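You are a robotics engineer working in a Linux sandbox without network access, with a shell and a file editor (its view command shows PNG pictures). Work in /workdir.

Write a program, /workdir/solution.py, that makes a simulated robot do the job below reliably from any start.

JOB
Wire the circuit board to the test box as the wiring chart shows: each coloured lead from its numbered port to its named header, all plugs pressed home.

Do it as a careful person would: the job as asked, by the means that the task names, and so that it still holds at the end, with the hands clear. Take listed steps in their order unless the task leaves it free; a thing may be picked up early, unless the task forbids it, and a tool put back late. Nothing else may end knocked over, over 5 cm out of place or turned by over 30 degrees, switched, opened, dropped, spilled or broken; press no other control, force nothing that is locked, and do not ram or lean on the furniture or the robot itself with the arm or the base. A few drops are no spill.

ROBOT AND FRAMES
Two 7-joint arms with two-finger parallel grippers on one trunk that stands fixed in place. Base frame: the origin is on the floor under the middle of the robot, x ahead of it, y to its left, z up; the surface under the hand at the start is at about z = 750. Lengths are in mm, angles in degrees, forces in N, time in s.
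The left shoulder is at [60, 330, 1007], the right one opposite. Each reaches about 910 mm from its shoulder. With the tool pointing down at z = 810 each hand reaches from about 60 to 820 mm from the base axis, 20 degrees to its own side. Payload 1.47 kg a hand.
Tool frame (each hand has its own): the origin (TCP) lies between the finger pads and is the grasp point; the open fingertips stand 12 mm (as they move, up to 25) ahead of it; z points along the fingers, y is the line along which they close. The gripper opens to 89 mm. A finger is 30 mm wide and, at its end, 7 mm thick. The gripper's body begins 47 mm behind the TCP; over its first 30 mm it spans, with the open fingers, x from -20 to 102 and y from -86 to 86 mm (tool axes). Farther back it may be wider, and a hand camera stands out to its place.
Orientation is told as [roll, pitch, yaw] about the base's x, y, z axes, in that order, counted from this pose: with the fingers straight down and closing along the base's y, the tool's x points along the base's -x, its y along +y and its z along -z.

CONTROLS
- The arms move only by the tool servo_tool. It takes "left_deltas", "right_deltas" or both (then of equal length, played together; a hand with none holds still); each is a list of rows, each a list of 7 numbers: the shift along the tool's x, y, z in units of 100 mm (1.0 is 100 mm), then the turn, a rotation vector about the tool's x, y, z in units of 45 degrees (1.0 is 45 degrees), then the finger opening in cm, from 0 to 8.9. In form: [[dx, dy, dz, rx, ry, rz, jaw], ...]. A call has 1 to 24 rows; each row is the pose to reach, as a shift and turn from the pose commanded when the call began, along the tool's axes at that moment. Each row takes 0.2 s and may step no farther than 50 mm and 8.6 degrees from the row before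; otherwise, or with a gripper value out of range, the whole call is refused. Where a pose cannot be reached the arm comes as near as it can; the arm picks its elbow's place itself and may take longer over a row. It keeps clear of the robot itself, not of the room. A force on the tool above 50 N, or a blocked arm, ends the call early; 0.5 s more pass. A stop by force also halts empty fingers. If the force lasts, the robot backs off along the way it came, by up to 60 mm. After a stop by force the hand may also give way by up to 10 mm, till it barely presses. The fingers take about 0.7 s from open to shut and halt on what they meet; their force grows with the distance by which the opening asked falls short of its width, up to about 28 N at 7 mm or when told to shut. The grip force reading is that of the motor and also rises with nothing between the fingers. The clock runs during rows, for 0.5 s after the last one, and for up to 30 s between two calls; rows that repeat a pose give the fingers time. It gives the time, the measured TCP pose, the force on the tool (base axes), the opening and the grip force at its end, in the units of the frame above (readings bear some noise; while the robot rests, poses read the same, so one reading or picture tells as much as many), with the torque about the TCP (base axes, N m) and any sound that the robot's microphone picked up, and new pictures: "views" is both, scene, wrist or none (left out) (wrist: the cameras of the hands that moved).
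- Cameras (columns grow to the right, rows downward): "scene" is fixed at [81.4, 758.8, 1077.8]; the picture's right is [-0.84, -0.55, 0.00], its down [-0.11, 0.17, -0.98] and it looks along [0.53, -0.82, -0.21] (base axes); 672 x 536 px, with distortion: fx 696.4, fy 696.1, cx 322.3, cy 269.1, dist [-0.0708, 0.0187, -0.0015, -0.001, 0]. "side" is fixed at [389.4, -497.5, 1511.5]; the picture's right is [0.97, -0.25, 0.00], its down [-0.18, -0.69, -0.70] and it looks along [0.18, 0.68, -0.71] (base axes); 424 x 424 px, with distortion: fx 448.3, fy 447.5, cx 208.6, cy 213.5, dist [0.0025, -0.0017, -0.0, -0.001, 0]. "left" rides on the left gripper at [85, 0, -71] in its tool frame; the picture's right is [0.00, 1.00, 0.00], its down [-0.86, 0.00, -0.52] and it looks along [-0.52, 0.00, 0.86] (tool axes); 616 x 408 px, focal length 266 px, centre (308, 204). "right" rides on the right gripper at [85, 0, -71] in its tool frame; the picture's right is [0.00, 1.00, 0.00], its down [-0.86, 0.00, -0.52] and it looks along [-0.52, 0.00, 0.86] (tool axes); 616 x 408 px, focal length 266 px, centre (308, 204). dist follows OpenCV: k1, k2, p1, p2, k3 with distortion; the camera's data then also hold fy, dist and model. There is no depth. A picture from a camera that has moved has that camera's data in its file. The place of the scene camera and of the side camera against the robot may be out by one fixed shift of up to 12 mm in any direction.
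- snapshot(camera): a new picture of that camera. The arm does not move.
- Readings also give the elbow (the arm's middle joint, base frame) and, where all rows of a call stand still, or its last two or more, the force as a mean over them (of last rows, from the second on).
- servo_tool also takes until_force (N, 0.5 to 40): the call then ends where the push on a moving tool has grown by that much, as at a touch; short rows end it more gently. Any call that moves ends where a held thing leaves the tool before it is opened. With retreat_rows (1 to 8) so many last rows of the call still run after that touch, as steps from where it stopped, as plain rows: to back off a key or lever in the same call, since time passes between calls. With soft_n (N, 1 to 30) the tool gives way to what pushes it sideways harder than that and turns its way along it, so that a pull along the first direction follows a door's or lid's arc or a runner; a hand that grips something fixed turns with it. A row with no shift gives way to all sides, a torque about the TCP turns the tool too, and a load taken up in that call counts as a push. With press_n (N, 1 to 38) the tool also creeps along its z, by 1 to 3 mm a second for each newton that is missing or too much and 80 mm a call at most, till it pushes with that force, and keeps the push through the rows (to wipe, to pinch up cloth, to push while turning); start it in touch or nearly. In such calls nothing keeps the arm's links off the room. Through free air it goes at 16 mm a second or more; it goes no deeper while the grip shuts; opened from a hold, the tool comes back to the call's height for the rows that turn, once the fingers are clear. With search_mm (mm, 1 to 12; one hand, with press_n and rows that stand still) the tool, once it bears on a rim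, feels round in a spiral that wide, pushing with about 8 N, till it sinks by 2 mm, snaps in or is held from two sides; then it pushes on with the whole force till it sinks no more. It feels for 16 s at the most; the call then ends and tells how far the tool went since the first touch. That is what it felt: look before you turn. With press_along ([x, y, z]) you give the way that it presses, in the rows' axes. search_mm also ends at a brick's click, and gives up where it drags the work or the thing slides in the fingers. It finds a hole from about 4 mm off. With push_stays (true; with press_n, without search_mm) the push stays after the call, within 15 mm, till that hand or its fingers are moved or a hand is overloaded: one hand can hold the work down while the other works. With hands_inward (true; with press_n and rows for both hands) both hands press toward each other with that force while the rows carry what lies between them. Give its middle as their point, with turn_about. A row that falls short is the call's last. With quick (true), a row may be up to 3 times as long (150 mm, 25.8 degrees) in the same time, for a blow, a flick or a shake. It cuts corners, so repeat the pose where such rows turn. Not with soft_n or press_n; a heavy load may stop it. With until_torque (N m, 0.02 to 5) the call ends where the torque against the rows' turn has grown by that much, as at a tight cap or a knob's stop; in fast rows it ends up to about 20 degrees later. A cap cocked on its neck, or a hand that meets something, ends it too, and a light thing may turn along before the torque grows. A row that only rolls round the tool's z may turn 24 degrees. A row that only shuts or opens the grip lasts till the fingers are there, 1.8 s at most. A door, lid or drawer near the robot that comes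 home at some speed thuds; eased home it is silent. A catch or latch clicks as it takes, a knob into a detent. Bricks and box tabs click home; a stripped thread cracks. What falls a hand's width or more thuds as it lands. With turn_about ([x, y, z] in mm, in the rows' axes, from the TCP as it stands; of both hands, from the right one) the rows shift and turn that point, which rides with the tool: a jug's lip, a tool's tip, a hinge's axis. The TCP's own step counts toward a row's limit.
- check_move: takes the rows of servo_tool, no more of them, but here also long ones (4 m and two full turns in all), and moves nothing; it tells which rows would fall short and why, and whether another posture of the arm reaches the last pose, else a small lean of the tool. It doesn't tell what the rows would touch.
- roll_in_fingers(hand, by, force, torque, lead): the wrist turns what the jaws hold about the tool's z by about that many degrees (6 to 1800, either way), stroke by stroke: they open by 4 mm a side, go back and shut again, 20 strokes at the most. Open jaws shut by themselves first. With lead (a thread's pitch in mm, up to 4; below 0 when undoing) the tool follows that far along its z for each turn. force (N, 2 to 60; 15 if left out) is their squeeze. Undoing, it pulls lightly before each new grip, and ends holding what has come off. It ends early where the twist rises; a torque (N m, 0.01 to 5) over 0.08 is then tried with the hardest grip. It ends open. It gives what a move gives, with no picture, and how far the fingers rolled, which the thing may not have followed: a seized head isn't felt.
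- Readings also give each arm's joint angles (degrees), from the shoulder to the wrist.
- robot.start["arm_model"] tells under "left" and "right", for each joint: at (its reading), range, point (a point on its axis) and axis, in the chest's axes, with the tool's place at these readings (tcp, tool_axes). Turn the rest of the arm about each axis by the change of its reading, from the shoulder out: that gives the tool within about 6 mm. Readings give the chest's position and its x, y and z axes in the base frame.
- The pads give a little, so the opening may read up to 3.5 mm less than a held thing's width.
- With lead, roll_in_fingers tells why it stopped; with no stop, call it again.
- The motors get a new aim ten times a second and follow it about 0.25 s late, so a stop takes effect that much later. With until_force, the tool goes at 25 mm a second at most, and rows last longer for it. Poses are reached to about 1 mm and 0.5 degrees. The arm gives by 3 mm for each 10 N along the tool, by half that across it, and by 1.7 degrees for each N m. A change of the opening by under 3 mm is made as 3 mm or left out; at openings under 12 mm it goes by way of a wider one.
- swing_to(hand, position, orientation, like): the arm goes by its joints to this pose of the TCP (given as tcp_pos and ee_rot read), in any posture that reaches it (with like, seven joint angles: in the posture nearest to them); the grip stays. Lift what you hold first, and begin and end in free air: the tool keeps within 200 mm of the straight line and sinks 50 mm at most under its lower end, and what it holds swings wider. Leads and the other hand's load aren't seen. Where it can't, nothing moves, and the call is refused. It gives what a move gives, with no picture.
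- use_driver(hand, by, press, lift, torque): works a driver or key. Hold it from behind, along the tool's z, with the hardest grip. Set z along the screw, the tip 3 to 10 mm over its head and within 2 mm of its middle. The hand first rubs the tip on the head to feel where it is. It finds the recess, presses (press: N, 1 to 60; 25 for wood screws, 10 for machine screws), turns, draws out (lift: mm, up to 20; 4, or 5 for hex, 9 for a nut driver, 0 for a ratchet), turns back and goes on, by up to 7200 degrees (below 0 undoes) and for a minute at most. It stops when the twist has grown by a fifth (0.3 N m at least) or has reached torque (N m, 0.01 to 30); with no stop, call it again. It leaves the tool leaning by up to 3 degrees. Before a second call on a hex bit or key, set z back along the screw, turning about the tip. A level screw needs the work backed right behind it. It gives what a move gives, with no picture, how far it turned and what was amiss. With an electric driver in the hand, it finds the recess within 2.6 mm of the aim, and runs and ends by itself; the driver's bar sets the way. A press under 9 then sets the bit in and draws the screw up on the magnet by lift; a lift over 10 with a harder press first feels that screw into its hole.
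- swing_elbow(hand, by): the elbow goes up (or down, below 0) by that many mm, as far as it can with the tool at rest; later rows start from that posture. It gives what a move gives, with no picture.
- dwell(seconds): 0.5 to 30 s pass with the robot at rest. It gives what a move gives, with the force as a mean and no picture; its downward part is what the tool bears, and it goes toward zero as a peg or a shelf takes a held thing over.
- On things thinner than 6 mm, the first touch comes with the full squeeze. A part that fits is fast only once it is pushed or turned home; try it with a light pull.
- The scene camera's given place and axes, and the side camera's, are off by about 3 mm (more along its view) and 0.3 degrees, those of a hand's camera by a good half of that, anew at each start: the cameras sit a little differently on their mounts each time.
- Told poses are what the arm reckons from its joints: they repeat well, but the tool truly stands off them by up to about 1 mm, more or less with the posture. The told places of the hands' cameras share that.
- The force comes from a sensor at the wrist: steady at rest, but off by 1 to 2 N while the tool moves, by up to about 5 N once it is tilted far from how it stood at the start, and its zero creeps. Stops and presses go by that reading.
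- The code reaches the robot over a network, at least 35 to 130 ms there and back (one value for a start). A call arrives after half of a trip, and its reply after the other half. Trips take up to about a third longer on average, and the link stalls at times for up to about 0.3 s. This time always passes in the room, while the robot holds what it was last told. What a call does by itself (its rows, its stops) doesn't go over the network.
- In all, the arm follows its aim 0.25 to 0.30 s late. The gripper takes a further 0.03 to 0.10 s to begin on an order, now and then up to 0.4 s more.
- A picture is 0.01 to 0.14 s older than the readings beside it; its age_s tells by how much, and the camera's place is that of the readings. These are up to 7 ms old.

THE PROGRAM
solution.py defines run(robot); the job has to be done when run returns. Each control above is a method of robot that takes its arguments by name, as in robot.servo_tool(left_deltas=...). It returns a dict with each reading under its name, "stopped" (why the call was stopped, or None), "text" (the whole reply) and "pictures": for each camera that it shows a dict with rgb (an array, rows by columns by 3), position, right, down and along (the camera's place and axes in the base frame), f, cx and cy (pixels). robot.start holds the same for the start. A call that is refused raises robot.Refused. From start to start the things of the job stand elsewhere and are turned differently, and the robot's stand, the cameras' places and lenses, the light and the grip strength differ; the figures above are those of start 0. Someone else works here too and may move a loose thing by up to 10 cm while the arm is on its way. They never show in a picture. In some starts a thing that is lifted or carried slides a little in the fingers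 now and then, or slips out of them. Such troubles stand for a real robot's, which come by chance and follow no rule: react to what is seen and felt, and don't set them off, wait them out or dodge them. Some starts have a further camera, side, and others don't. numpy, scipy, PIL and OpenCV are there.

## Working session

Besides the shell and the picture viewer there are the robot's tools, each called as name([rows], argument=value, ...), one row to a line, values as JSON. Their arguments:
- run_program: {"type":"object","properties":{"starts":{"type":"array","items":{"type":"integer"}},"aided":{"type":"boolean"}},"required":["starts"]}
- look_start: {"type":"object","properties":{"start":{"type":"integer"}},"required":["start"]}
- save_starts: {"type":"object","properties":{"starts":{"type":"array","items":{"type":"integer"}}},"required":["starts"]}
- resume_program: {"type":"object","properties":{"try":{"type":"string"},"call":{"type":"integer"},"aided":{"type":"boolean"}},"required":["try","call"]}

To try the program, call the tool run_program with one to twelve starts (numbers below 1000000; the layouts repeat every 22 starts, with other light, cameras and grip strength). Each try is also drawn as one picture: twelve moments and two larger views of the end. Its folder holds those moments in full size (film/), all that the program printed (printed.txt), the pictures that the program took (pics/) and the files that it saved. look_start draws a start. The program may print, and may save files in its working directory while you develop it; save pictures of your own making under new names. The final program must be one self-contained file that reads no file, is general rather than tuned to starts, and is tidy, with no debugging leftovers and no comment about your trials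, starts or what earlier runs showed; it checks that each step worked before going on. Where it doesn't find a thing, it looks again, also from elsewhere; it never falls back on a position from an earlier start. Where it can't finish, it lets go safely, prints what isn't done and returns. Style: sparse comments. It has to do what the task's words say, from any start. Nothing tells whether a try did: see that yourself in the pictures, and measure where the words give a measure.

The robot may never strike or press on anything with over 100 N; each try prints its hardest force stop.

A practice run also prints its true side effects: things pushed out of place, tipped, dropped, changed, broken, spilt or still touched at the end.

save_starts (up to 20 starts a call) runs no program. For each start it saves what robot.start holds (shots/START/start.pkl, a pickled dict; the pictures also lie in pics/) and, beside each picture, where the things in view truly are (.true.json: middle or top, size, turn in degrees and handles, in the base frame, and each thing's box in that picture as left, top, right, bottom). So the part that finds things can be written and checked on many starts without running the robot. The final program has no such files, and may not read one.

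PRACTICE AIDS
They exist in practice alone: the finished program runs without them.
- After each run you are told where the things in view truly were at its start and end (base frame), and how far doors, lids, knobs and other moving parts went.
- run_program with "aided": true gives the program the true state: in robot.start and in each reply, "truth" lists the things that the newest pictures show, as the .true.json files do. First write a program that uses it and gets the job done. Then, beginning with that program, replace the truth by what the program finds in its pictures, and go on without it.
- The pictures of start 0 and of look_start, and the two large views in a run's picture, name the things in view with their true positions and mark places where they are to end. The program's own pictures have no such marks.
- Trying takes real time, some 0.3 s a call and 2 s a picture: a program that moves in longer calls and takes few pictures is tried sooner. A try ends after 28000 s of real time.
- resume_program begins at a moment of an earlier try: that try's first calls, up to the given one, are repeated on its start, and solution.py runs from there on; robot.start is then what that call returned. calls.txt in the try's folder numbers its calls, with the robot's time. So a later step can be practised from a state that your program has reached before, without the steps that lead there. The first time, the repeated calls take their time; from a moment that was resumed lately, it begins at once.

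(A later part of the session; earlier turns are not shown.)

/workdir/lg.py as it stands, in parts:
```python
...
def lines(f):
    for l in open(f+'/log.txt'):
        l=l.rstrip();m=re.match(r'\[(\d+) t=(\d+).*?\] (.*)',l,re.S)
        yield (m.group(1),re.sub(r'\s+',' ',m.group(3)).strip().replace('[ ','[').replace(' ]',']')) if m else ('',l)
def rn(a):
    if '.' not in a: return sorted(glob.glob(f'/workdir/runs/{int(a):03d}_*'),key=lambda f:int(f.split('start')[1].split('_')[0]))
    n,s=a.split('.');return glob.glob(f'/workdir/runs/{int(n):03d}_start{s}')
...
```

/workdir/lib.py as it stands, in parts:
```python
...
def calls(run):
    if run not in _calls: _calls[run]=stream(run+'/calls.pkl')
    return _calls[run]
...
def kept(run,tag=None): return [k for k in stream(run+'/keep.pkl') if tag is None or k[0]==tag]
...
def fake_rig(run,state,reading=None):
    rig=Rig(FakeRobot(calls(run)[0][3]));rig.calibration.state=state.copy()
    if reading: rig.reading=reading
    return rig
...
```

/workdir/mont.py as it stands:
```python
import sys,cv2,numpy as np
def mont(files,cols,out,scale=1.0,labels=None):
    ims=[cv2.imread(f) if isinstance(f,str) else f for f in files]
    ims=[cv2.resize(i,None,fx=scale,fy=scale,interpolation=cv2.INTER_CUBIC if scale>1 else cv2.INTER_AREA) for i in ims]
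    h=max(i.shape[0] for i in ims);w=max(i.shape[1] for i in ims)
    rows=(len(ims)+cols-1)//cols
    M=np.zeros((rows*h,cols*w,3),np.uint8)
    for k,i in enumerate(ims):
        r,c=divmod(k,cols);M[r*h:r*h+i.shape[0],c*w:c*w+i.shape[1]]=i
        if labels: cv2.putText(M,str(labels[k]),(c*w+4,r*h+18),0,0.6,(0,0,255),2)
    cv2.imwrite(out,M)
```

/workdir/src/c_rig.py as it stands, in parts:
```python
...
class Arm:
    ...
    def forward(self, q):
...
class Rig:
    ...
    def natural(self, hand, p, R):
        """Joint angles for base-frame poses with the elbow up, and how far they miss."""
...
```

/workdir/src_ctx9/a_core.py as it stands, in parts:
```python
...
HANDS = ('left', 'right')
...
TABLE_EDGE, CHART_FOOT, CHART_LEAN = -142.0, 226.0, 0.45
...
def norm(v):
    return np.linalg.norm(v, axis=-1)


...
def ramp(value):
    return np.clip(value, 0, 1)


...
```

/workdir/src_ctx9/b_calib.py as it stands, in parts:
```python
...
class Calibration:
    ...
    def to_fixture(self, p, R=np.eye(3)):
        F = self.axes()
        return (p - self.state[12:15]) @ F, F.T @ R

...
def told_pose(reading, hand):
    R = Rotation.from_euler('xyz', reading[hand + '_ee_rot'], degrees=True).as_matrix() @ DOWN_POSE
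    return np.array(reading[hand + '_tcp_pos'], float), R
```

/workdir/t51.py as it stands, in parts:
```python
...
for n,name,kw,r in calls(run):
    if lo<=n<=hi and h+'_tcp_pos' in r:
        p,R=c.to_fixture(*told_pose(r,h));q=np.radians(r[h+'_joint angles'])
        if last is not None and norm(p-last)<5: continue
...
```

View /workdir/v/a.png

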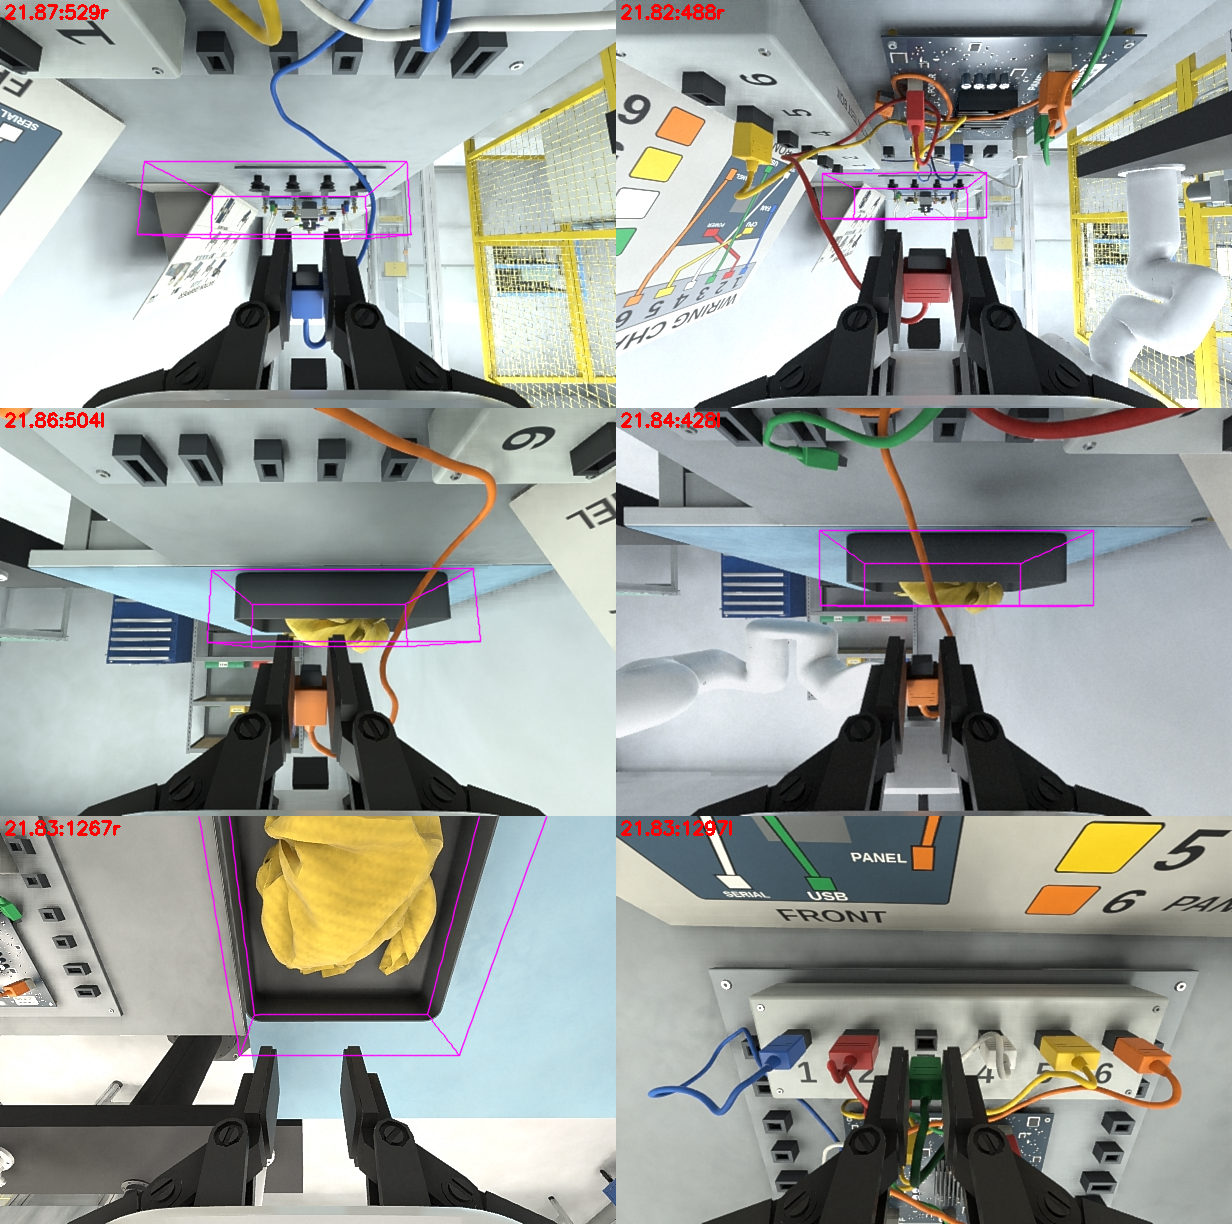

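```bash
cd /workdir && export OMP_NUM_THREADS=1 OPENBLAS_NUM_THREADS=1 && cat > t53.py <<'E'
from lib import *
import lg
def room(p,R,J):
    P=np.concatenate([p[:,None]-R[:,None,:,2]*np.array([200,260])[:,None],np.linspace(J[:,5],J[:,3],5,axis=1)],1)
    floor=50+60*ramp((np.abs(P[...,1])-320)/50)
    return np.where(P[...,0]>TABLE_EDGE-70,P[...,2]-floor,999).min(1)
rows=[]
for b in sys.argv[1:]:
  for run in lg.rn(b):
    st=kept(run,'scene')[0][2]['state'];rig=fake_rig(run,st);c=rig.calibration
    tag={}
    for n,l in lg.lines(run):
        if n and not l.startswith(('HEARD','seated','SETB')): tag[int(n)]=l.split()[0]
    for h in HANDS:
        C=[x for x in calls(run) if h+'_tcp_pos' in x[3] and x[0]>1]
        P,R=map(np.array,zip(*[told_pose(x[3],h) for x in C]));q=np.radians([x[3][h+'_joint angles'] for x in C])
        mv=np.r_[True,norm(np.diff(P,axis=0))>5]
        J=c.to_fixture(rig.arms[h].forward(q)[2])[0];Jn=c.to_fixture(rig.arms[h].forward(rig.natural(h,P,R)[0])[2])[0]
        p,R=c.to_fixture(P,R);a,b_=room(p,R,J),room(p,R,Jn)
        for k in np.nonzero(mv)[0]: rows.append((run[-11:].replace('start',''),C[k][0],h[0],tag.get(C[k][0],''),Jn[k,3,2]-J[k,3,2],a[k],b_[k],J[k,3].round(),np.degrees(q[k]).round()))
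A=np.array([r[4:7] for r in rows])
print('sag',np.histogram(A[:,0],[-999,0,20,40,60,80,100,150,200,999])[0])
print('room',np.histogram(A[:,1],[-999,0,20,40,60,80,100,150,9999])[0],np.histogram(A[:,2],[-999,0,20,40,60,80,100,150,9999])[0])
last=None
for r in rows:
    if (r[4]>100 or r[5]<55) and (not last or last[0]!=r[0] or r[1]-last[1]>6 or last[2]!=r[2]): print(*r[:4],np.round(r[4:7]),*r[7:])
    if r[4]>100 or r[5]<55: last=r
E
python t53.py 19 21
```

```text
sag [ 1956 10053  2040   701   302   158   263   116   101]
room [    3     1    12    14    27    44   284 15305] [    3     1     5    12    25    39   274 15331]
019_68 45 l area [136. 999. 999.] [-700.  248.  411.] [-27. -57.  95. 150.  -6.  -2. 171.]
019_68 71 l carry [176.  96. 102.] [-245.  552.  211.] [-39. 100.  95.  74. -26.  90. -49.]
019_68 82 l area [190. 137. 140.] [-292.  618.  281.] [-55.  84.  84. 102. -26.  64.   7.]
019_68 122 l carry [229. 165. 238.] [-280.  606.  270.] [-52.  88.  93. 103. -56.  59. -46.]
019_68 129 l let [207. 251. 298.] [-305.  624.  315.] [-58.  81. 104.  97. -46.  73. -50.]
019_68 177 l held [184. 230. 306.] [-262.  565.  338.] [-43.  74.  92. 107. -50.  49. -36.]
019_68 187 l seat [109. 265. 295.] [-260.  514.  394.] [-35.  60.  80.  98. -66.  53. -21.]
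019_68 200 l carry [190.  27.  27.] [-280.  595.  189.] [-50. 103.  86.  89.  -7.  61. -33.]
019_68 31 r go [110. 999. 999.] [-582. -494.  410.] [ 62. -64. -60. 164. -70.  41.  60.]
019_68 202 r  [201. 162. 162.] [-244. -396.  280.] [ -39.   85.   85.  120.   18.   -8. -133.]
019_68 215 r let [126. 144. 144.] [-290. -448.  325.] [-53.  74.  75. 108.  33.  43. -89.]
019_68 498 r area [227. 137. 181.] [-388. -523.  297.] [-77.  80.  79. 131. -47.  22.  41.]
019_68 515 r  [268. 288. 288.] [-337. -497.  286.] [ -66.   88.  108.  145. -109.   84.  -20.]
019_69 113 r area [205. 183. 183.] [-301. -602.  339.] [124. -74. -89. 146.  41. -41. -16.]
019_69 122 r go [170. 999. 999.] [-234. -370.  381.] [ 175.  -63. -100.  134.   50.  -94.   32.]
019_70 5 r go [139. 334. 334.] [-347. -102.  415.] [ 63.  59. -99. 116. -92. -87. 176.]
019_70 62 r shares [166. 339. 363.] [-232. -239.  362.] [  23.   67.  -76.   31. -101.  -94.  176.]
019_70 114 r go [132. 333. 333.] [-350. -105.  423.] [ 64.  57. -98. 117. -94. -85. 176.]
019_70 318 r go [142. 333. 333.] [-347.  -99.  412.] [  64.   60. -100.  117.  -92.  -87.  175.]
019_70 382 r go [154. 334. 334.] [-340.  -96.  401.] [  63.   63. -101.  117.  -90.  -90.  175.]
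019_70 415 r go [140. 331. 331.] [-347. -100.  414.] [ 64.  59. -99. 117. -92. -87. 175.]
019_70 446 r go [137. 333. 333.] [-347. -103.  417.] [ 64.  58. -99. 116. -93. -86. 176.]
019_70 510 r go [140. 334. 334.] [-347. -100.  414.] [  64.   59. -100.  116.  -92.  -87.  175.]
019_70 542 r go [137. 334. 334.] [-348. -103.  418.] [ 64.  58. -99. 116. -93. -86. 176.]
019_70 575 r go [165. 334. 334.] [-336.  -91.  389.] [  62.   65. -102.  116.  -88.  -93.  175.]
019_70 606 r go [142. 333. 333.] [-347.  -99.  412.] [  64.   60. -100.  117.  -92.  -87.  175.]
019_70 655 r go [143. 334. 334.] [-347.  -98.  411.] [  64.   60. -100.  117.  -92.  -88.  176.]
019_70 690 r go [139. 333. 333.] [-348. -100.  415.] [  64.   59. -100.  117.  -92.  -87.  175.]
019_70 772 r go [138. 334. 334.] [-350. -100.  417.] [  64.   59. -100.  117.  -93.  -86.  176.]
019_70 805 r go [140. 333. 333.] [-348. -100.  415.] [  64.   59. -100.  117.  -92.  -87.  175.]
019_71 47 l area [110. 999. 999.] [-599.  167.  402.] [-58. -57. 107. 132.   1.  -9. 158.]
019_71 129 l go [123. 345. 345.] [-257.  350.  411.] [   2.   55.   70.   64.  119.  -73. -117.]
019_71 158 l in [98. 40. 40.] [-283.  597.  322.] [ -50.   73.   66.  102.   29.   61. -120.]
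019_71 584 l shares [171. 340. 351.] [-229.  380.  366.] [ 175.  -69.  -86.   64.  102.  -89. -160.]
019_71 192 r carry [192. 141. 181.] [-241. -391.  243.] [ -38.   91.   82.   97.  -57.   14. -159.]
019_71 199 r let [242. 176. 261.] [-304. -471.  270.] [ -58.   87.   90.  112.  -53.   23. -158.]
019_71 387 r carry [ 7. 49. 49.] [-325. -250.  496.] [ 10.  28. -35. 131.  88. 103.  24.]
019_71 419 r carry [163. 226. 226.] [-518.   19.  381.] [104.  64. -86. 135.  40.  39.  53.]
019_72 16 l area [170. 181. 181.] [-354.  489.  376.] [112. -66. -91. 151.  36. -29. -10.]
019_72 353 l carry [104. 170. 170.] [-351.   29.  365.] [ 67.  64. -67. 107.  32.  32.  58.]
019_72 639 l go [113. 210. 210.] [-323.  468.  372.] [-60.  64.  75. 110.  -3.  26.  11.]
019_73 438 l go [133. 337. 337.] [-511.    5.  364.] [-88. -75.  50. 159.  61.  76. -28.]
019_73 551 l near [108. 194. 194.] [-107.  317.  419.] [-79.  54.  75. 131. -29.  30. -62.]
019_73 571 l go [219. 317. 338.] [-493.  473.  232.] [-175.  101.  128.  164.  -50.   83.   41.]
019_73 645 l let [149. 288. 399.] [-85. 339. 361.] [-80.  73. 110.  71. -49. 140. -93.]
019_73 794 l carry [122. 164. 164.] [-190.  425.  416.] [-111.   56.   84.  144.   35.   26.   31.]
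019_73 801 l let [107. 185. 185.] [-242.  439.  436.] [-124.   52.   87.  144.   32.   38.   33.]
019_73 852 l go [218. 318. 338.] [-493.  474.  234.] [-175.  101.  128.  164.  -50.   83.   41.]
019_73 865 l go [152. 336. 336.] [-326.  505.  345.] [-141.   79.  129.  158.  -64.   81.   69.]
019_73 902 l go [138. 337. 337.] [-336.  500.  360.] [-143.   76.  130.  158.  -62.   78.   68.]
019_73 921 l let [169. 268. 383.] [-48. 259. 318.] [-62.  82. 113.  70. -47. 112. -78.]
019_73 132 r carry [158.  99.  99.] [-602. -459.  213.] [-12.  98.  86.  96.  21.   6.   0.]
019_73 139 r let [212. 999. 999.] [-697. -523.  256.] [-34.  89.  86. 116.  24.   9.   5.]
019_73 234 r area [118. 211. 211.] [-558. -409.  295.] [  2.  80.  78.  79. -27.  36.  28.]
019_73 295 r let [166. 193. 193.] [-549. -400.  263.] [  4.  88.  85.  95. -14.  12. 134.]
019_73 311 r go [129. 999. 999.] [-624. -438.  397.] [-13.  61.  86. 115. -94.  49.  70.]
019_73 326 r go [148. 999. 999.] [-639. -466.  371.] [-19.  66.  86. 111. -88.  42.  60.]
019_73 342 r go [105. 999. 999.] [-631. -424.  421.] [-13.  55.  82. 115. -90.  42.  70.]
019_73 365 r carry [131. 262. 262.] [-569. -420.  312.] [ -2.  78.  82.  80. -61.  41.  69.]
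019_73 384 r go [151. 999. 999.] [-639. -467.  368.] [-19.  67.  86. 111. -89.  43.  60.]
019_73 396 r  [168. 338. 338.] [-563. -413.  309.] [  0.  81.  97.  82. -88.  53. -80.]
019_73 406 r carry [116. 378. 378.] [-566. -397.  352.] [   2.   71.   91.   73. -101.   54.  -50.]
019_73 420 r let [132. 322. 322.] [-522. -303.  332.] [  23.   76.   94.   76. -100.   81.   56.]
019_73 476 r let [171. 999. 999.] [-596. -456.  293.] [-10.  83.  88. 104.  12.   4.  13.]
019_73 806 r carry [195. 999. 999.] [-591. -435.  171.] [  -7.  107.   88.   98.  -18.   -1. -149.]
019_73 813 r let [271. 999. 999.] [-681. -512.  206.] [ -30.   99.   85.  120.  -18.    1. -142.]
019_73 924 r carry [198. 166. 166.] [-560. -394.  173.] [  3. 108. 100.  78. -54.  17. -26.]
019_73 931 r let [262. 999. 999.] [-635. -486.  208.] [-20. 100.  94. 101. -48.  16. -22.]
019_74 316 l go [108. 345. 345.] [-264.  347.  434.] [  -9.   50.   71.   75.  123.  -68. -118.]
019_74 489 l held [-19.  41.  41.] [-251.  349.  415.] [  3.  48.  -4.  91. 100.  84. -46.]
019_74 381 r go [137. 334. 334.] [-350. -102.  418.] [ 64.  58. -99. 117. -93. -86. 175.]
019_74 418 r go [138. 333. 333.] [-350. -101.  417.] [  64.   59. -100.  117.  -92.  -86.  175.]
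019_74 458 r go [147. 333. 333.] [-344.  -98.  407.] [  63.   61. -100.  117.  -91.  -89.  175.]
019_74 570 r go [175. 333. 333.] [-333.  -89.  379.] [  62.   68. -103.  117.  -86.  -94.  176.]
019_75 72 l area [140. 999. 999.] [-689.  134.  409.] [-32. -56. 104. 152.  34.  -8. 136.]
019_75 510 l in [-7. 29. 29.] [-255.  334.  420.] [  -3.   47.  -12.   96.   86.  104. -143.]
019_75 57 r go [166. 298. 339.] [-225. -378.  359.] [ -16.   70.   90.   47.  118.  -81. -145.]
019_76 74 l near [106. 265. 265.] [-432.  -46.  392.] [ 86.  61. -80.  96.  66.  79.  74.]
019_76 17 r area [114. 999. 999.] [-633. -243.  425.] [-46. -53. 103. 148.  -8. -30. 156.]
019_76 32 r go [168. 320. 320.] [-403. -194.  370.] [-100.  -68.   85.   83. -103.  -73.  176.]
019_76 52 r sweep [131. 191. 191.] [-274. -578.  399.] [ -40.   58.   71.  102. -176.  -19. -162.]
019_76 67 r go [118. 345. 345.] [-294. -302.  408.] [  37.   50.   -6.   44. -176.  -66. -146.]
019_76 122 r go [158. 291. 337.] [-232. -386.  360.] [   4.   65.   63.   30.  139.  -76. -147.]
019_76 150 r go [126. 345. 345.] [-268. -337.  400.] [  16.   55.   54.   49.  129.  -72. -123.]
019_76 205 r shares [112. 322. 322.] [-242. -420.  397.] [175. -61. -92.  94. -86.  86.  88.]
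019_76 260 r shares [117. 323. 323.] [-239. -421.  392.] [175. -63. -91.  93. -87.  88.  87.]
019_76 298 r SHAKE [125. 321. 321.] [-235. -420.  384.] [175. -65. -89.  94. -90.  90.  88.]
019_76 387 r SHAKE [116. 322. 322.] [-240. -421.  393.] [175. -62. -91.  94. -87.  87.  87.]
019_76 512 r shares [111. 322. 322.] [-243. -420.  398.] [175. -61. -92.  94. -86.  86.  87.]
019_76 609 r shares [112. 323. 323.] [-242. -421.  397.] [175. -61. -92.  94. -86.  86.  87.]
019_76 713 r go [119. 345. 345.] [-283. -317.  406.] [  26.   50.   24.   45.  156.  -68. -134.]
019_77 166 l  [225. 182. 208.] [-516.  501.  322.] [-103.   78.   93.  138.  -19.   43. -155.]
019_77 377 l held [167. 143. 143.] [-364.  472.  283.] [-72.  84.  85.  96.   3.  67. -88.]
019_77 478 l area [126. 211. 211.] [-326.  427.  359.] [-61.  67.  76. 109. -10.  27.  16.]
019_77 504 l carry [101. 198. 198.] [-228.  245.  367.] [-17.  64.  69.  97. -60.  48. -13.]
019_77 19 r SHAKE [117. 323. 323.] [-239. -419.  391.] [175. -63. -90.  93. -87.  88.  87.]
019_77 115 r SHAKE [112. 322. 322.] [-243. -418.  398.] [175. -61. -92.  94. -86.  86.  87.]
019_77 282 r shares [132. 320. 320.] [-233. -421.  378.] [175. -66. -87.  95. -91.  91.  88.]
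019_77 322 r shares [121. 322. 322.] [-237. -419.  388.] [175. -64. -90.  93. -88.  88.  87.]
019_77 555 r shares [121. 322. 322.] [-238. -419.  389.] [175. -63. -90.  94. -88.  88.  88.]
019_77 602 r shares [119. 324. 324.] [-238. -419.  389.] [175. -63. -90.  93. -88.  88.  87.]
019_77 631 r shares [115. 323. 323.] [-240. -418.  393.] [176. -62. -91.  93. -87.  87.  87.]
019_78 126 l area [127. 999. 999.] [-595.   73.  413.] [-57. -55. 105. 123. 172.  -1. -16.]
019_78 218 l carry [141. 190. 210.] [-252.  436.  353.] [-37.  68.  74. 114. -37.  15. 100.]
019_78 231 l area [220. 148. 180.] [-310.  535.  245.] [-60.  93.  95.  93. -34.  82.  11.]
019_78 265 l area [197. 300. 300.] [-473.  589.  354.] [-94.  73. 103. 149. -54.  39.  67.]
019_78 278 l go [131. 287. 338.] [-335.  512.  395.] [-62.  62.  91. 103. -51.  60.  39.]
019_78 292 l held [173. 283. 309.] [-227.  391.  329.] [-27.  76.  91.  96. -57.  48. -28.]
019_78 341 l carry [194. 120. 120.] [-375.  568.  328.] [-74.  73.  74. 138. -22. -10.  95.]
019_78 365 l go [138. 290. 325.] [-485.  562.  414.] [-97.  61. 109. 144. -65.  45.  57.]
019_78 395 l area [173. 163. 210.] [-266.  483.  300.] [-46.  80.  79. 104. -47.  21.  50.]
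019_78 410 l go [111. 294. 338.] [-342.  502.  416.] [-62.  57.  88. 104. -45.  56.  36.]
019_78 425 l go [111. 325. 325.] [-496.  544.  440.] [-100.   55.  110.  145.  -60.   39.   54.]
019_78 459 l  [105. 225. 225.] [-272.  451.  379.] [-42.  63.  73. 104. -17.  37.  89.]
019_78 467 l let [102. 275. 311.] [-331.  495.  412.] [-59.  57.  84. 104.  -4.  50. 103.]
019_78 17 r area [187. 182. 182.] [-280. -522.  352.] [132. -71. -92. 144.  36. -42.  -7.]
019_79 185 l area [141. 999. 999.] [-692.  137.  409.] [-31. -56. 104. 153.  34.  -8. 137.]
019_79 294 r area [147. 999. 999.] [-712. -196.  402.] [-25. -59.  97. 152.  13.  -2. 156.]
019_79 595 r area [148. 999. 999.] [-713. -196.  401.] [-25. -59.  98. 152.  18.  -2. 152.]
019_79 605 r sweep [217. 130. 181.] [-272. -538.  251.] [-49.  91.  88. 101. -34.  62.  15.]
019_79 622 r go [124. 283. 324.] [-456. -588.  429.] [-91.  57. 108. 143. -67.  42.  64.]
019_79 633 r  [123. 999. 999.] [-376. -557.  429.] [-70.  58. 114. 145. -93.  66. -96.]
019_79 647 r  [133. 289. 289.] [-302. -499.  419.] [-48.  59. 102. 135. -99.  69.  -3.]
019_79 664 r let [241. 184. 227.] [-356. -609.  253.] [-70.  93. 104.  94. -38.  78. 114.]
021_80 22 l area [139. 999. 999.] [-683.  127.  408.] [-34. -57. 104. 152.  26. -10. 143.]
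021_81 408 l area [131. 181. 181.] [-254.  522.  377.] [ -34.   62.   67.   97. -176.  -18. -164.]
021_81 425 l go [152. 311. 340.] [-232.  359.  369.] [  12.   58.   -5.   31. -154.  -75. -171.]
021_81 18 r area [157. 183. 183.] [-352. -464.  395.] [114. -62. -92. 160.  23. -36.   7.]
021_81 144 r sweep [116. 999. 999.] [-603.  -31.  434.] [-53. -51.  99. 136. 172.   8. -20.]
021_81 200 r area [144. 999. 999.] [-620.  -19.  406.] [-52. -58. 101. 136. 158.   8.  -0.]
021_81 242 r sweep [148. 999. 999.] [-623.  -17.  401.] [-51. -59. 101. 137. 157.   9.   1.]
021_81 268 r go [171. 330. 339.] [-236. -335.  355.] [ -29.   71.   93.   49.  120.  -84. -153.]
021_82 187 l go [119. 345. 345.] [-259.  350.  414.] [   3.   54.   68.   64.  121.  -72. -118.]
021_82 691 l area [111. 999. 999.] [-599.  167.  400.] [-58. -58. 108. 132.   2.  -8. 157.]
021_82 285 r carry [176. 125. 125.] [-460. -524.  363.] [ 88. -68. -94. 146.  32.   1.  38.]
021_82 294 r let [125. 186. 186.] [-597. -474.  429.] [ 55. -56. -77. 151.  30.  27.  48.]
021_82 754 r  [-8. 48. 48.] [-262. -290.  426.] [  -8.   45.   -9.   95.   85.  108. -140.]
021_83 667 l go [117. 999. 999.] [-729.  198.  416.] [ 165.   60. -105.  166.   86.   23.   -9.]
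021_83 1285 r carry [-14. -11. -11.] [-254. -326.  420.] [   8.   47.  -14.  104.  103.  104. -118.]
021_83 1294 r let [-4. 24. 24.] [-263. -373.  432.] [  -1.   44.  -20.  104.   94.  115. -115.]
021_84 177 l area [198. 184. 184.] [-347.  497.  350.] [113. -72. -87. 149.  46. -33. -23.]
021_84 217 r area [143. 999. 999.] [-702. -234.  405.] [-28. -58.  98. 154.   2.  -6. 166.]
021_84 254 r area [128. 999. 999.] [-638. -167.  386.] [-49. -61. 107. 132.  11.  -3. 155.]
021_84 276 r carry [106. 177. 177.] [-260. -538.  357.] [-40.  67.  72. 106.   8.  29.  88.]
021_84 285 r let [105. 219. 219.] [-320. -586.  399.] [-57.  59.  80. 107.   9.  44.  92.]
021_84 311 r  [101. 254. 269.] [-228. -440.  364.] [ -19.   67.   80.   79.  -65.   85. -105.]
021_84 344 r area [164. 155. 211.] [-246. -543.  300.] [-39.  79.  78. 101. -53.  19.  58.]
021_84 370 r held [100. 266. 334.] [-219. -408.  343.] [-12.  72.  82.  70. -43.  42.  16.]
021_84 380 r carry [206.  89. 145.] [-226. -493.  201.] [-29. 101.  90.  96. -13.  12.  64.]
021_84 389 r let [252. 120. 158.] [-276. -589.  227.] [-50.  96.  90. 112. -12.  17.  69.]
021_84 416 r go [109. 291. 338.] [-304. -556.  413.] [-50.  57.  86. 101. -49.  55.  46.]
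021_84 428 r held [259. 158. 207.] [-302. -618.  243.] [-57.  94.  98. 104. -47.  57. -54.]
021_84 473 r carry [223.  99. 166.] [-219. -412.  169.] [-13. 109. 100.  83. -48.  26. -62.]
021_84 481 r let [252. 111. 224.] [-233. -517.  213.] [-34. 100.  96.  99. -34.  29. -64.]
021_85 128 l carry [179. 150. 165.] [-264.  469.  328.] [ -43.   72.   66.   74. -171.  -62.  -98.]
021_85 139 l carry [ 92.  49. 141.] [-321.  455.  441.] [-47.  44.  39. 129. -78. -42.  69.]
021_85 150 l carry [193. 273. 275.] [-229.  210.  313.] [  20.   69.   -2.   27. -161.  -96. -103.]
021_85 250 l go [124. 289. 337.] [-338.  508.  402.] [-62.  60.  90. 103. -49.  59.  38.]
021_85 276 l carry [105. 354. 430.] [-326.  474.  429.] [-55.  55.  98.  94. -72.  75. -16.]
021_85 286 l let [299. 171. 221.] [-437.  598.  243.] [-87.  94.  98. 124. -59.  41.  90.]
021_85 840 l  [ -6. -25. -25.] [-210.  332.  218.] [ -5.  87.   2.  39.  99. 119. -67.]
021_85 394 r area [139. 999. 999.] [-703. -195.  410.] [-26. -58.  96. 152.   3.  -3. 163.]
021_85 403 r area [221. 144. 211.] [-280. -550.  250.] [-52.  92.  93.  96. -35.  71.  15.]
021_85 420 r go [156. 283. 325.] [-442. -608.  397.] [-88.  65. 108. 143. -73.  50.  67.]
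021_85 430 r held [196. 227. 330.] [-214. -419.  296.] [-23.  85. 105.  84. -60.  82. -85.]
021_85 440 r carry [300.  25. 126.] [-265. -477.  127.] [ -39.  118.   96.  102.  -35.   32. -160.]
021_85 449 r let [308.  25. 130.] [-272. -488.  126.] [ -42.  118.   96.  104.  -35.   33. -160.]
021_86 4 l go [102. 325. 325.] [-532.  486.  449.] [-110.   53.  111.  147.  -51.   37.   41.]
021_86 18 l area [108. 182. 182.] [-363.  450.  439.] [-66.  49.  74. 154. -12. -26.  37.]
021_86 77 l held [110. 302. 307.] [-265.  363.  404.] [-35.  58.  82. 105. -30.  37. -45.]
021_86 515 l area [151. 196. 211.] [-287.  452.  330.] [-52.  73.  77. 108. -30.  21.  36.]
021_86 531 l go [103. 325. 325.] [-528.  488.  448.] [-109.   53.  110.  146.  -51.   37.   41.]
021_86 542 l  [195. 202. 256.] [-342.  506.  308.] [-67.  80.  91. 103. -45.  66. -47.]
021_86 559 l let [179. 266. 301.] [-352.  507.  330.] [-69.  78. 103.  88. -37.  84. -65.]
021_86 606 l held [-5. 29. 29.] [-281.  364.  426.] [-30.  46.  23. 101.  79.  84. -83.]
021_86 698 r shares [157. 347. 350.] [-231. -371.  372.] [ 175.  -66.  -92.   54.  106.  -82. -127.]
021_87 134 r  [124. 999. 999.] [-334. -571.  431.] [-57.  57. 110. 139. -95.  70. -91.]
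021_87 147 r  [157. 308. 308.] [-259. -508.  387.] [-35.  65.  99. 122. -98.  74.  -6.]
021_87 163 r go [162. 282. 320.] [-274. -541.  383.] [-42.  66. 101. 120. -88.  78.  83.]
021_87 174 r held [231. 150. 329.] [-211. -454.  260.] [-20.  94. 114.  83. -71.  90. -82.]
021_88 599 l held [ 6. 44. 44.] [-315.  403.  438.] [ -44.   44.   30.  106.   66.   88. -111.]
021_88 43 r area [130. 999. 999.] [-572. -141.  386.] [115.  60. -69. 104. 176. -13. -18.]
021_88 71 r go [118. 300. 300.] [-298. -521.  436.] [ 137.  -55.  -75.  132.   92.  -62. -176.]
021_88 103 r shares [166. 335. 351.] [-242. -298.  357.] [  11.   68.   81.   25.  108.  -86. -141.]
021_89 95 l area [118. 999. 999.] [-601.  164.  392.] [-58. -59. 112. 131.  25.  -9. 137.]
021_89 160 l shares [161. 338. 350.] [-242.  312.  361.] [  11.   65.   67.   29.  122.  -82. -140.]
021_89 306 l go [163. 293. 338.] [-224.  383.  358.] [ 175.  -69.  -95.   37.  120.  -80. -144.]
021_89 355 l  [127. 254. 254.] [-500.  141.  384.] [100.  63. -82. 106.  55.  62. 169.]
021_89 481 l let [-6. 54. 54.] [-307.  370.  478.] [  16.   32.  -16.  117.  101.   98. -117.]
021_89 661 l carry [154. 143. 143.] [-224.  513.  273.] [-30.  86.  83. 102.  35.  14.  10.]
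021_89 669 l let [166. 151. 151.] [-283.  600.  323.] [-51.  76.  85. 115.  36.  23.  15.]
021_90 641 l carry [222.  91.  97.] [-301.  624.  286.] [ -56.   82.   77.  108. -176.   -5. -122.]
021_90 650 l let [200. 137. 155.] [-397.  670.  352.] [ -78.   69.   79.  124. -148.  -15. -144.]
021_90 663 l area [136. 999. 999.] [-640.  196.  415.] [-46. -56. 101. 132. 173.  -1. -13.]
021_90 681 l area [154. 999. 999.] [-653.  192.  397.] [-44. -59. 103. 134. 157.   0.   7.]
021_90 688 l untwist [127. 342. 386.] [-258.  451.  419.] [ -18.   50.   44.   36.  148.  -94. -163.]
021_90 701 l area [135. 999. 999.] [-638.  196.  415.] [-46. -55. 101. 132. 171.  -2. -12.]
021_90 722 l go [159. 999. 999.] [-722.  259.  394.] [-23. -63.  85. 152.  78.  26.   7.]
021_90 33 r go [108. 999. 999.] [-582. -492.  414.] [ 62. -63. -61. 164. -70.  40.  61.]
021_90 341 r carry [145. 166. 166.] [-287. -403.  393.] [ -46.   59.   69.  146.  -11.  -41. -176.]
021_90 586 r sweep [116. 999. 999.] [-602.  -33.  434.] [-53. -51. 100. 135. 171.   8. -20.]
021_90 758 r held [13. 45. 45.] [-315. -395.  437.] [ -45.   44.   38.  109.   66.   82. -118.]
021_91 472 l held [116. 142. 142.] [-299.  455.  347.] [-54.  69.  74. 112.  42.  32. -70.]
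021_91 582 l untwist [126. 340. 382.] [-275.  359.  419.] [ -25.   47.    6.   35. -176.  -95.  139.]
021_91 670 l carry [259. 111. 120.] [-262.  418.  186.] [-44. 103.  84. 111. -26.  22.  16.]
021_91 678 l let [282. 107. 177.] [-318.  487.  208.] [-61.  99.  89. 118. -22.  35.  19.]
021_91 694 l go [113. 298. 338.] [-358.  466.  413.] [-67.  57.  88. 103. -44.  59.  31.]
021_91 706 l held [147. 264. 293.] [-220.  334.  307.] [-25.  80.  90.  79. -46.  54. -47.]
021_91 732 l go [108. 324. 324.] [-530.  491.  442.] [-109.   54.  110.  146.  -53.   38.   42.]
021_91 854 l near [142. 160. 176.] [-445.   -4.  383.] [ 88.  61. -71. 133.  62.  14.  30.]
021_91 673 r in [-1. 49. 49.] [-297. -350.  465.] [  20.   36.  -25.  114.   96.   98. -141.]
021_91 930 r go [110. 999. 999.] [-697. -272.  443.] [159.  52. -96. 154.  69.  16.  11.]
```

```bash
cd /workdir && ls && wc -l src/* && cat ed.py && cat build.py && cat t53.py
```

```text
__pycache__
ba.pkl
build.py
cv.py
dev.py
ed.py
hv.py
lg.py
lib.py
mont.py
mp.py
old
pics
pv.py
runs
shots
sm.py
sol_dev_backup.py
solution.py
spy.py
src
src_ctx3
src_ctx4
src_ctx5
src_ctx7
src_ctx8
src_ctx9
start0
t1.py
t10.py
t11.py
t12.py
t13.py
t14.py
t15.py
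t2.py
t20.py
t21.py
t22.py
t23.py
t24.py
t25.py
t26.py
t27.py
t28.py
t29.py
t3.py
t30.py
t31.py
t32.py
t33.py
t34.py
t35.py
t36.py
t37.py
t38.py
t39.py
t4.py
t40.py
t41.py
t42.py
t43.py
t44.py
t45.py
t46.py
t47.py
t48.py
t49.py
t5.py
t50.py
t51.py
t52.py
t53.py
t6.py
t7.py
t8.py
t9.py
v
why.py
x1.py
x2.py
x3.py
x4.py
x5.py
x6.py
x7.py
x8.py
xr.py
   179 src/a_core.py
   212 src/b_calib.py
   220 src/c_rig.py
   169 src/d_colour.py
   533 src/e_scene.py
   646 src/f_plan.py
   608 src/g_act.py
  2567 total
R='/workdir/src/c_rig.py';G='/workdir/src/g_act.py';F='/workdir/src/f_plan.py';S='/workdir/src/e_scene.py';A='/workdir/src/a_core.py';D='/workdir/src/d_colour.py';B='/workdir/src/b_calib.py'
def sub(f,a,b):
    s=open(f).read()
    assert s.count(a)==1,(f,a,s.count(a))
    open(f,'w').write(s.replace(a,b))
def btw(f,a,b,new):
    s=open(f).read();assert s.count(a)==1,(a,s.count(a));i=s.index(a);j=s.index(b,i) if b else len(s)
    open(f,'w').write(s[:i]+new+s[j:])
import glob,sys,re
def source(extra=(),final=False):
    s='\n\n'.join(open(f).read().rstrip('\n')+'\n' for f in sorted(glob.glob('/workdir/src/*.py'))+list(extra))
    if final: return ''.join(l for l in s.splitlines(True) if not l.rstrip().endswith('# dev'))
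    return s+'\n\n'+open('/workdir/spy.py').read()
if __name__=='__main__':
    a=sys.argv[1:]
    open('/workdir/solution.py','w').write(source([x for x in a if x!='final'],'final' in a))
from lib import *
import lg
def room(p,R,J):
    P=np.concatenate([p[:,None]-R[:,None,:,2]*np.array([200,260])[:,None],np.linspace(J[:,5],J[:,3],5,axis=1)],1)
    floor=50+60*ramp((np.abs(P[...,1])-320)/50)
    return np.where(P[...,0]>TABLE_EDGE-70,P[...,2]-floor,999).min(1)
rows=[]
for b in sys.argv[1:]:
  for run in lg.rn(b):
    st=kept(run,'scene')[0][2]['state'];rig=fake_rig(run,st);c=rig.calibration
    tag={}
    for n,l in lg.lines(run):
        if n and not l.startswith(('HEARD','seated','SETB')): tag[int(n)]=l.split()[0]
    for h in HANDS:
        C=[x for x in calls(run) if h+'_tcp_pos' in x[3] and x[0]>1]
        P,R=map(np.array,zip(*[told_pose(x[3],h) for x in C]));q=np.radians([x[3][h+'_joint angles'] for x in C])
        mv=np.r_[True,norm(np.diff(P,axis=0))>5]
        J=c.to_fixture(rig.arms[h].forward(q)[2])[0];Jn=c.to_fixture(rig.arms[h].forward(rig.natural(h,P,R)[0])[2])[0]
        p,R=c.to_fixture(P,R);a,b_=room(p,R,J),room(p,R,Jn)
        for k in np.nonzero(mv)[0]: rows.append((run[-11:].replace('start',''),C[k][0],h[0],tag.get(C[k][0],''),Jn[k,3,2]-J[k,3,2],a[k],b_[k],J[k,3].round(),np.degrees(q[k]).round()))
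A=np.array([r[4:7] for r in rows])
print('sag',np.histogram(A[:,0],[-999,0,20,40,60,80,100,150,200,999])[0])
print('room',np.histogram(A[:,1],[-999,0,20,40,60,80,100,150,9999])[0],np.histogram(A[:,2],[-999,0,20,40,60,80,100,150,9999])[0])
last=None
for r in rows:
    if (r[4]>100 or r[5]<55) and (not last or last[0]!=r[0] or r[1]-last[1]>6 or last[2]!=r[2]): print(*r[:4],np.round(r[4:7]),*r[7:])
    if r[4]>100 or r[5]<55: last=r
```

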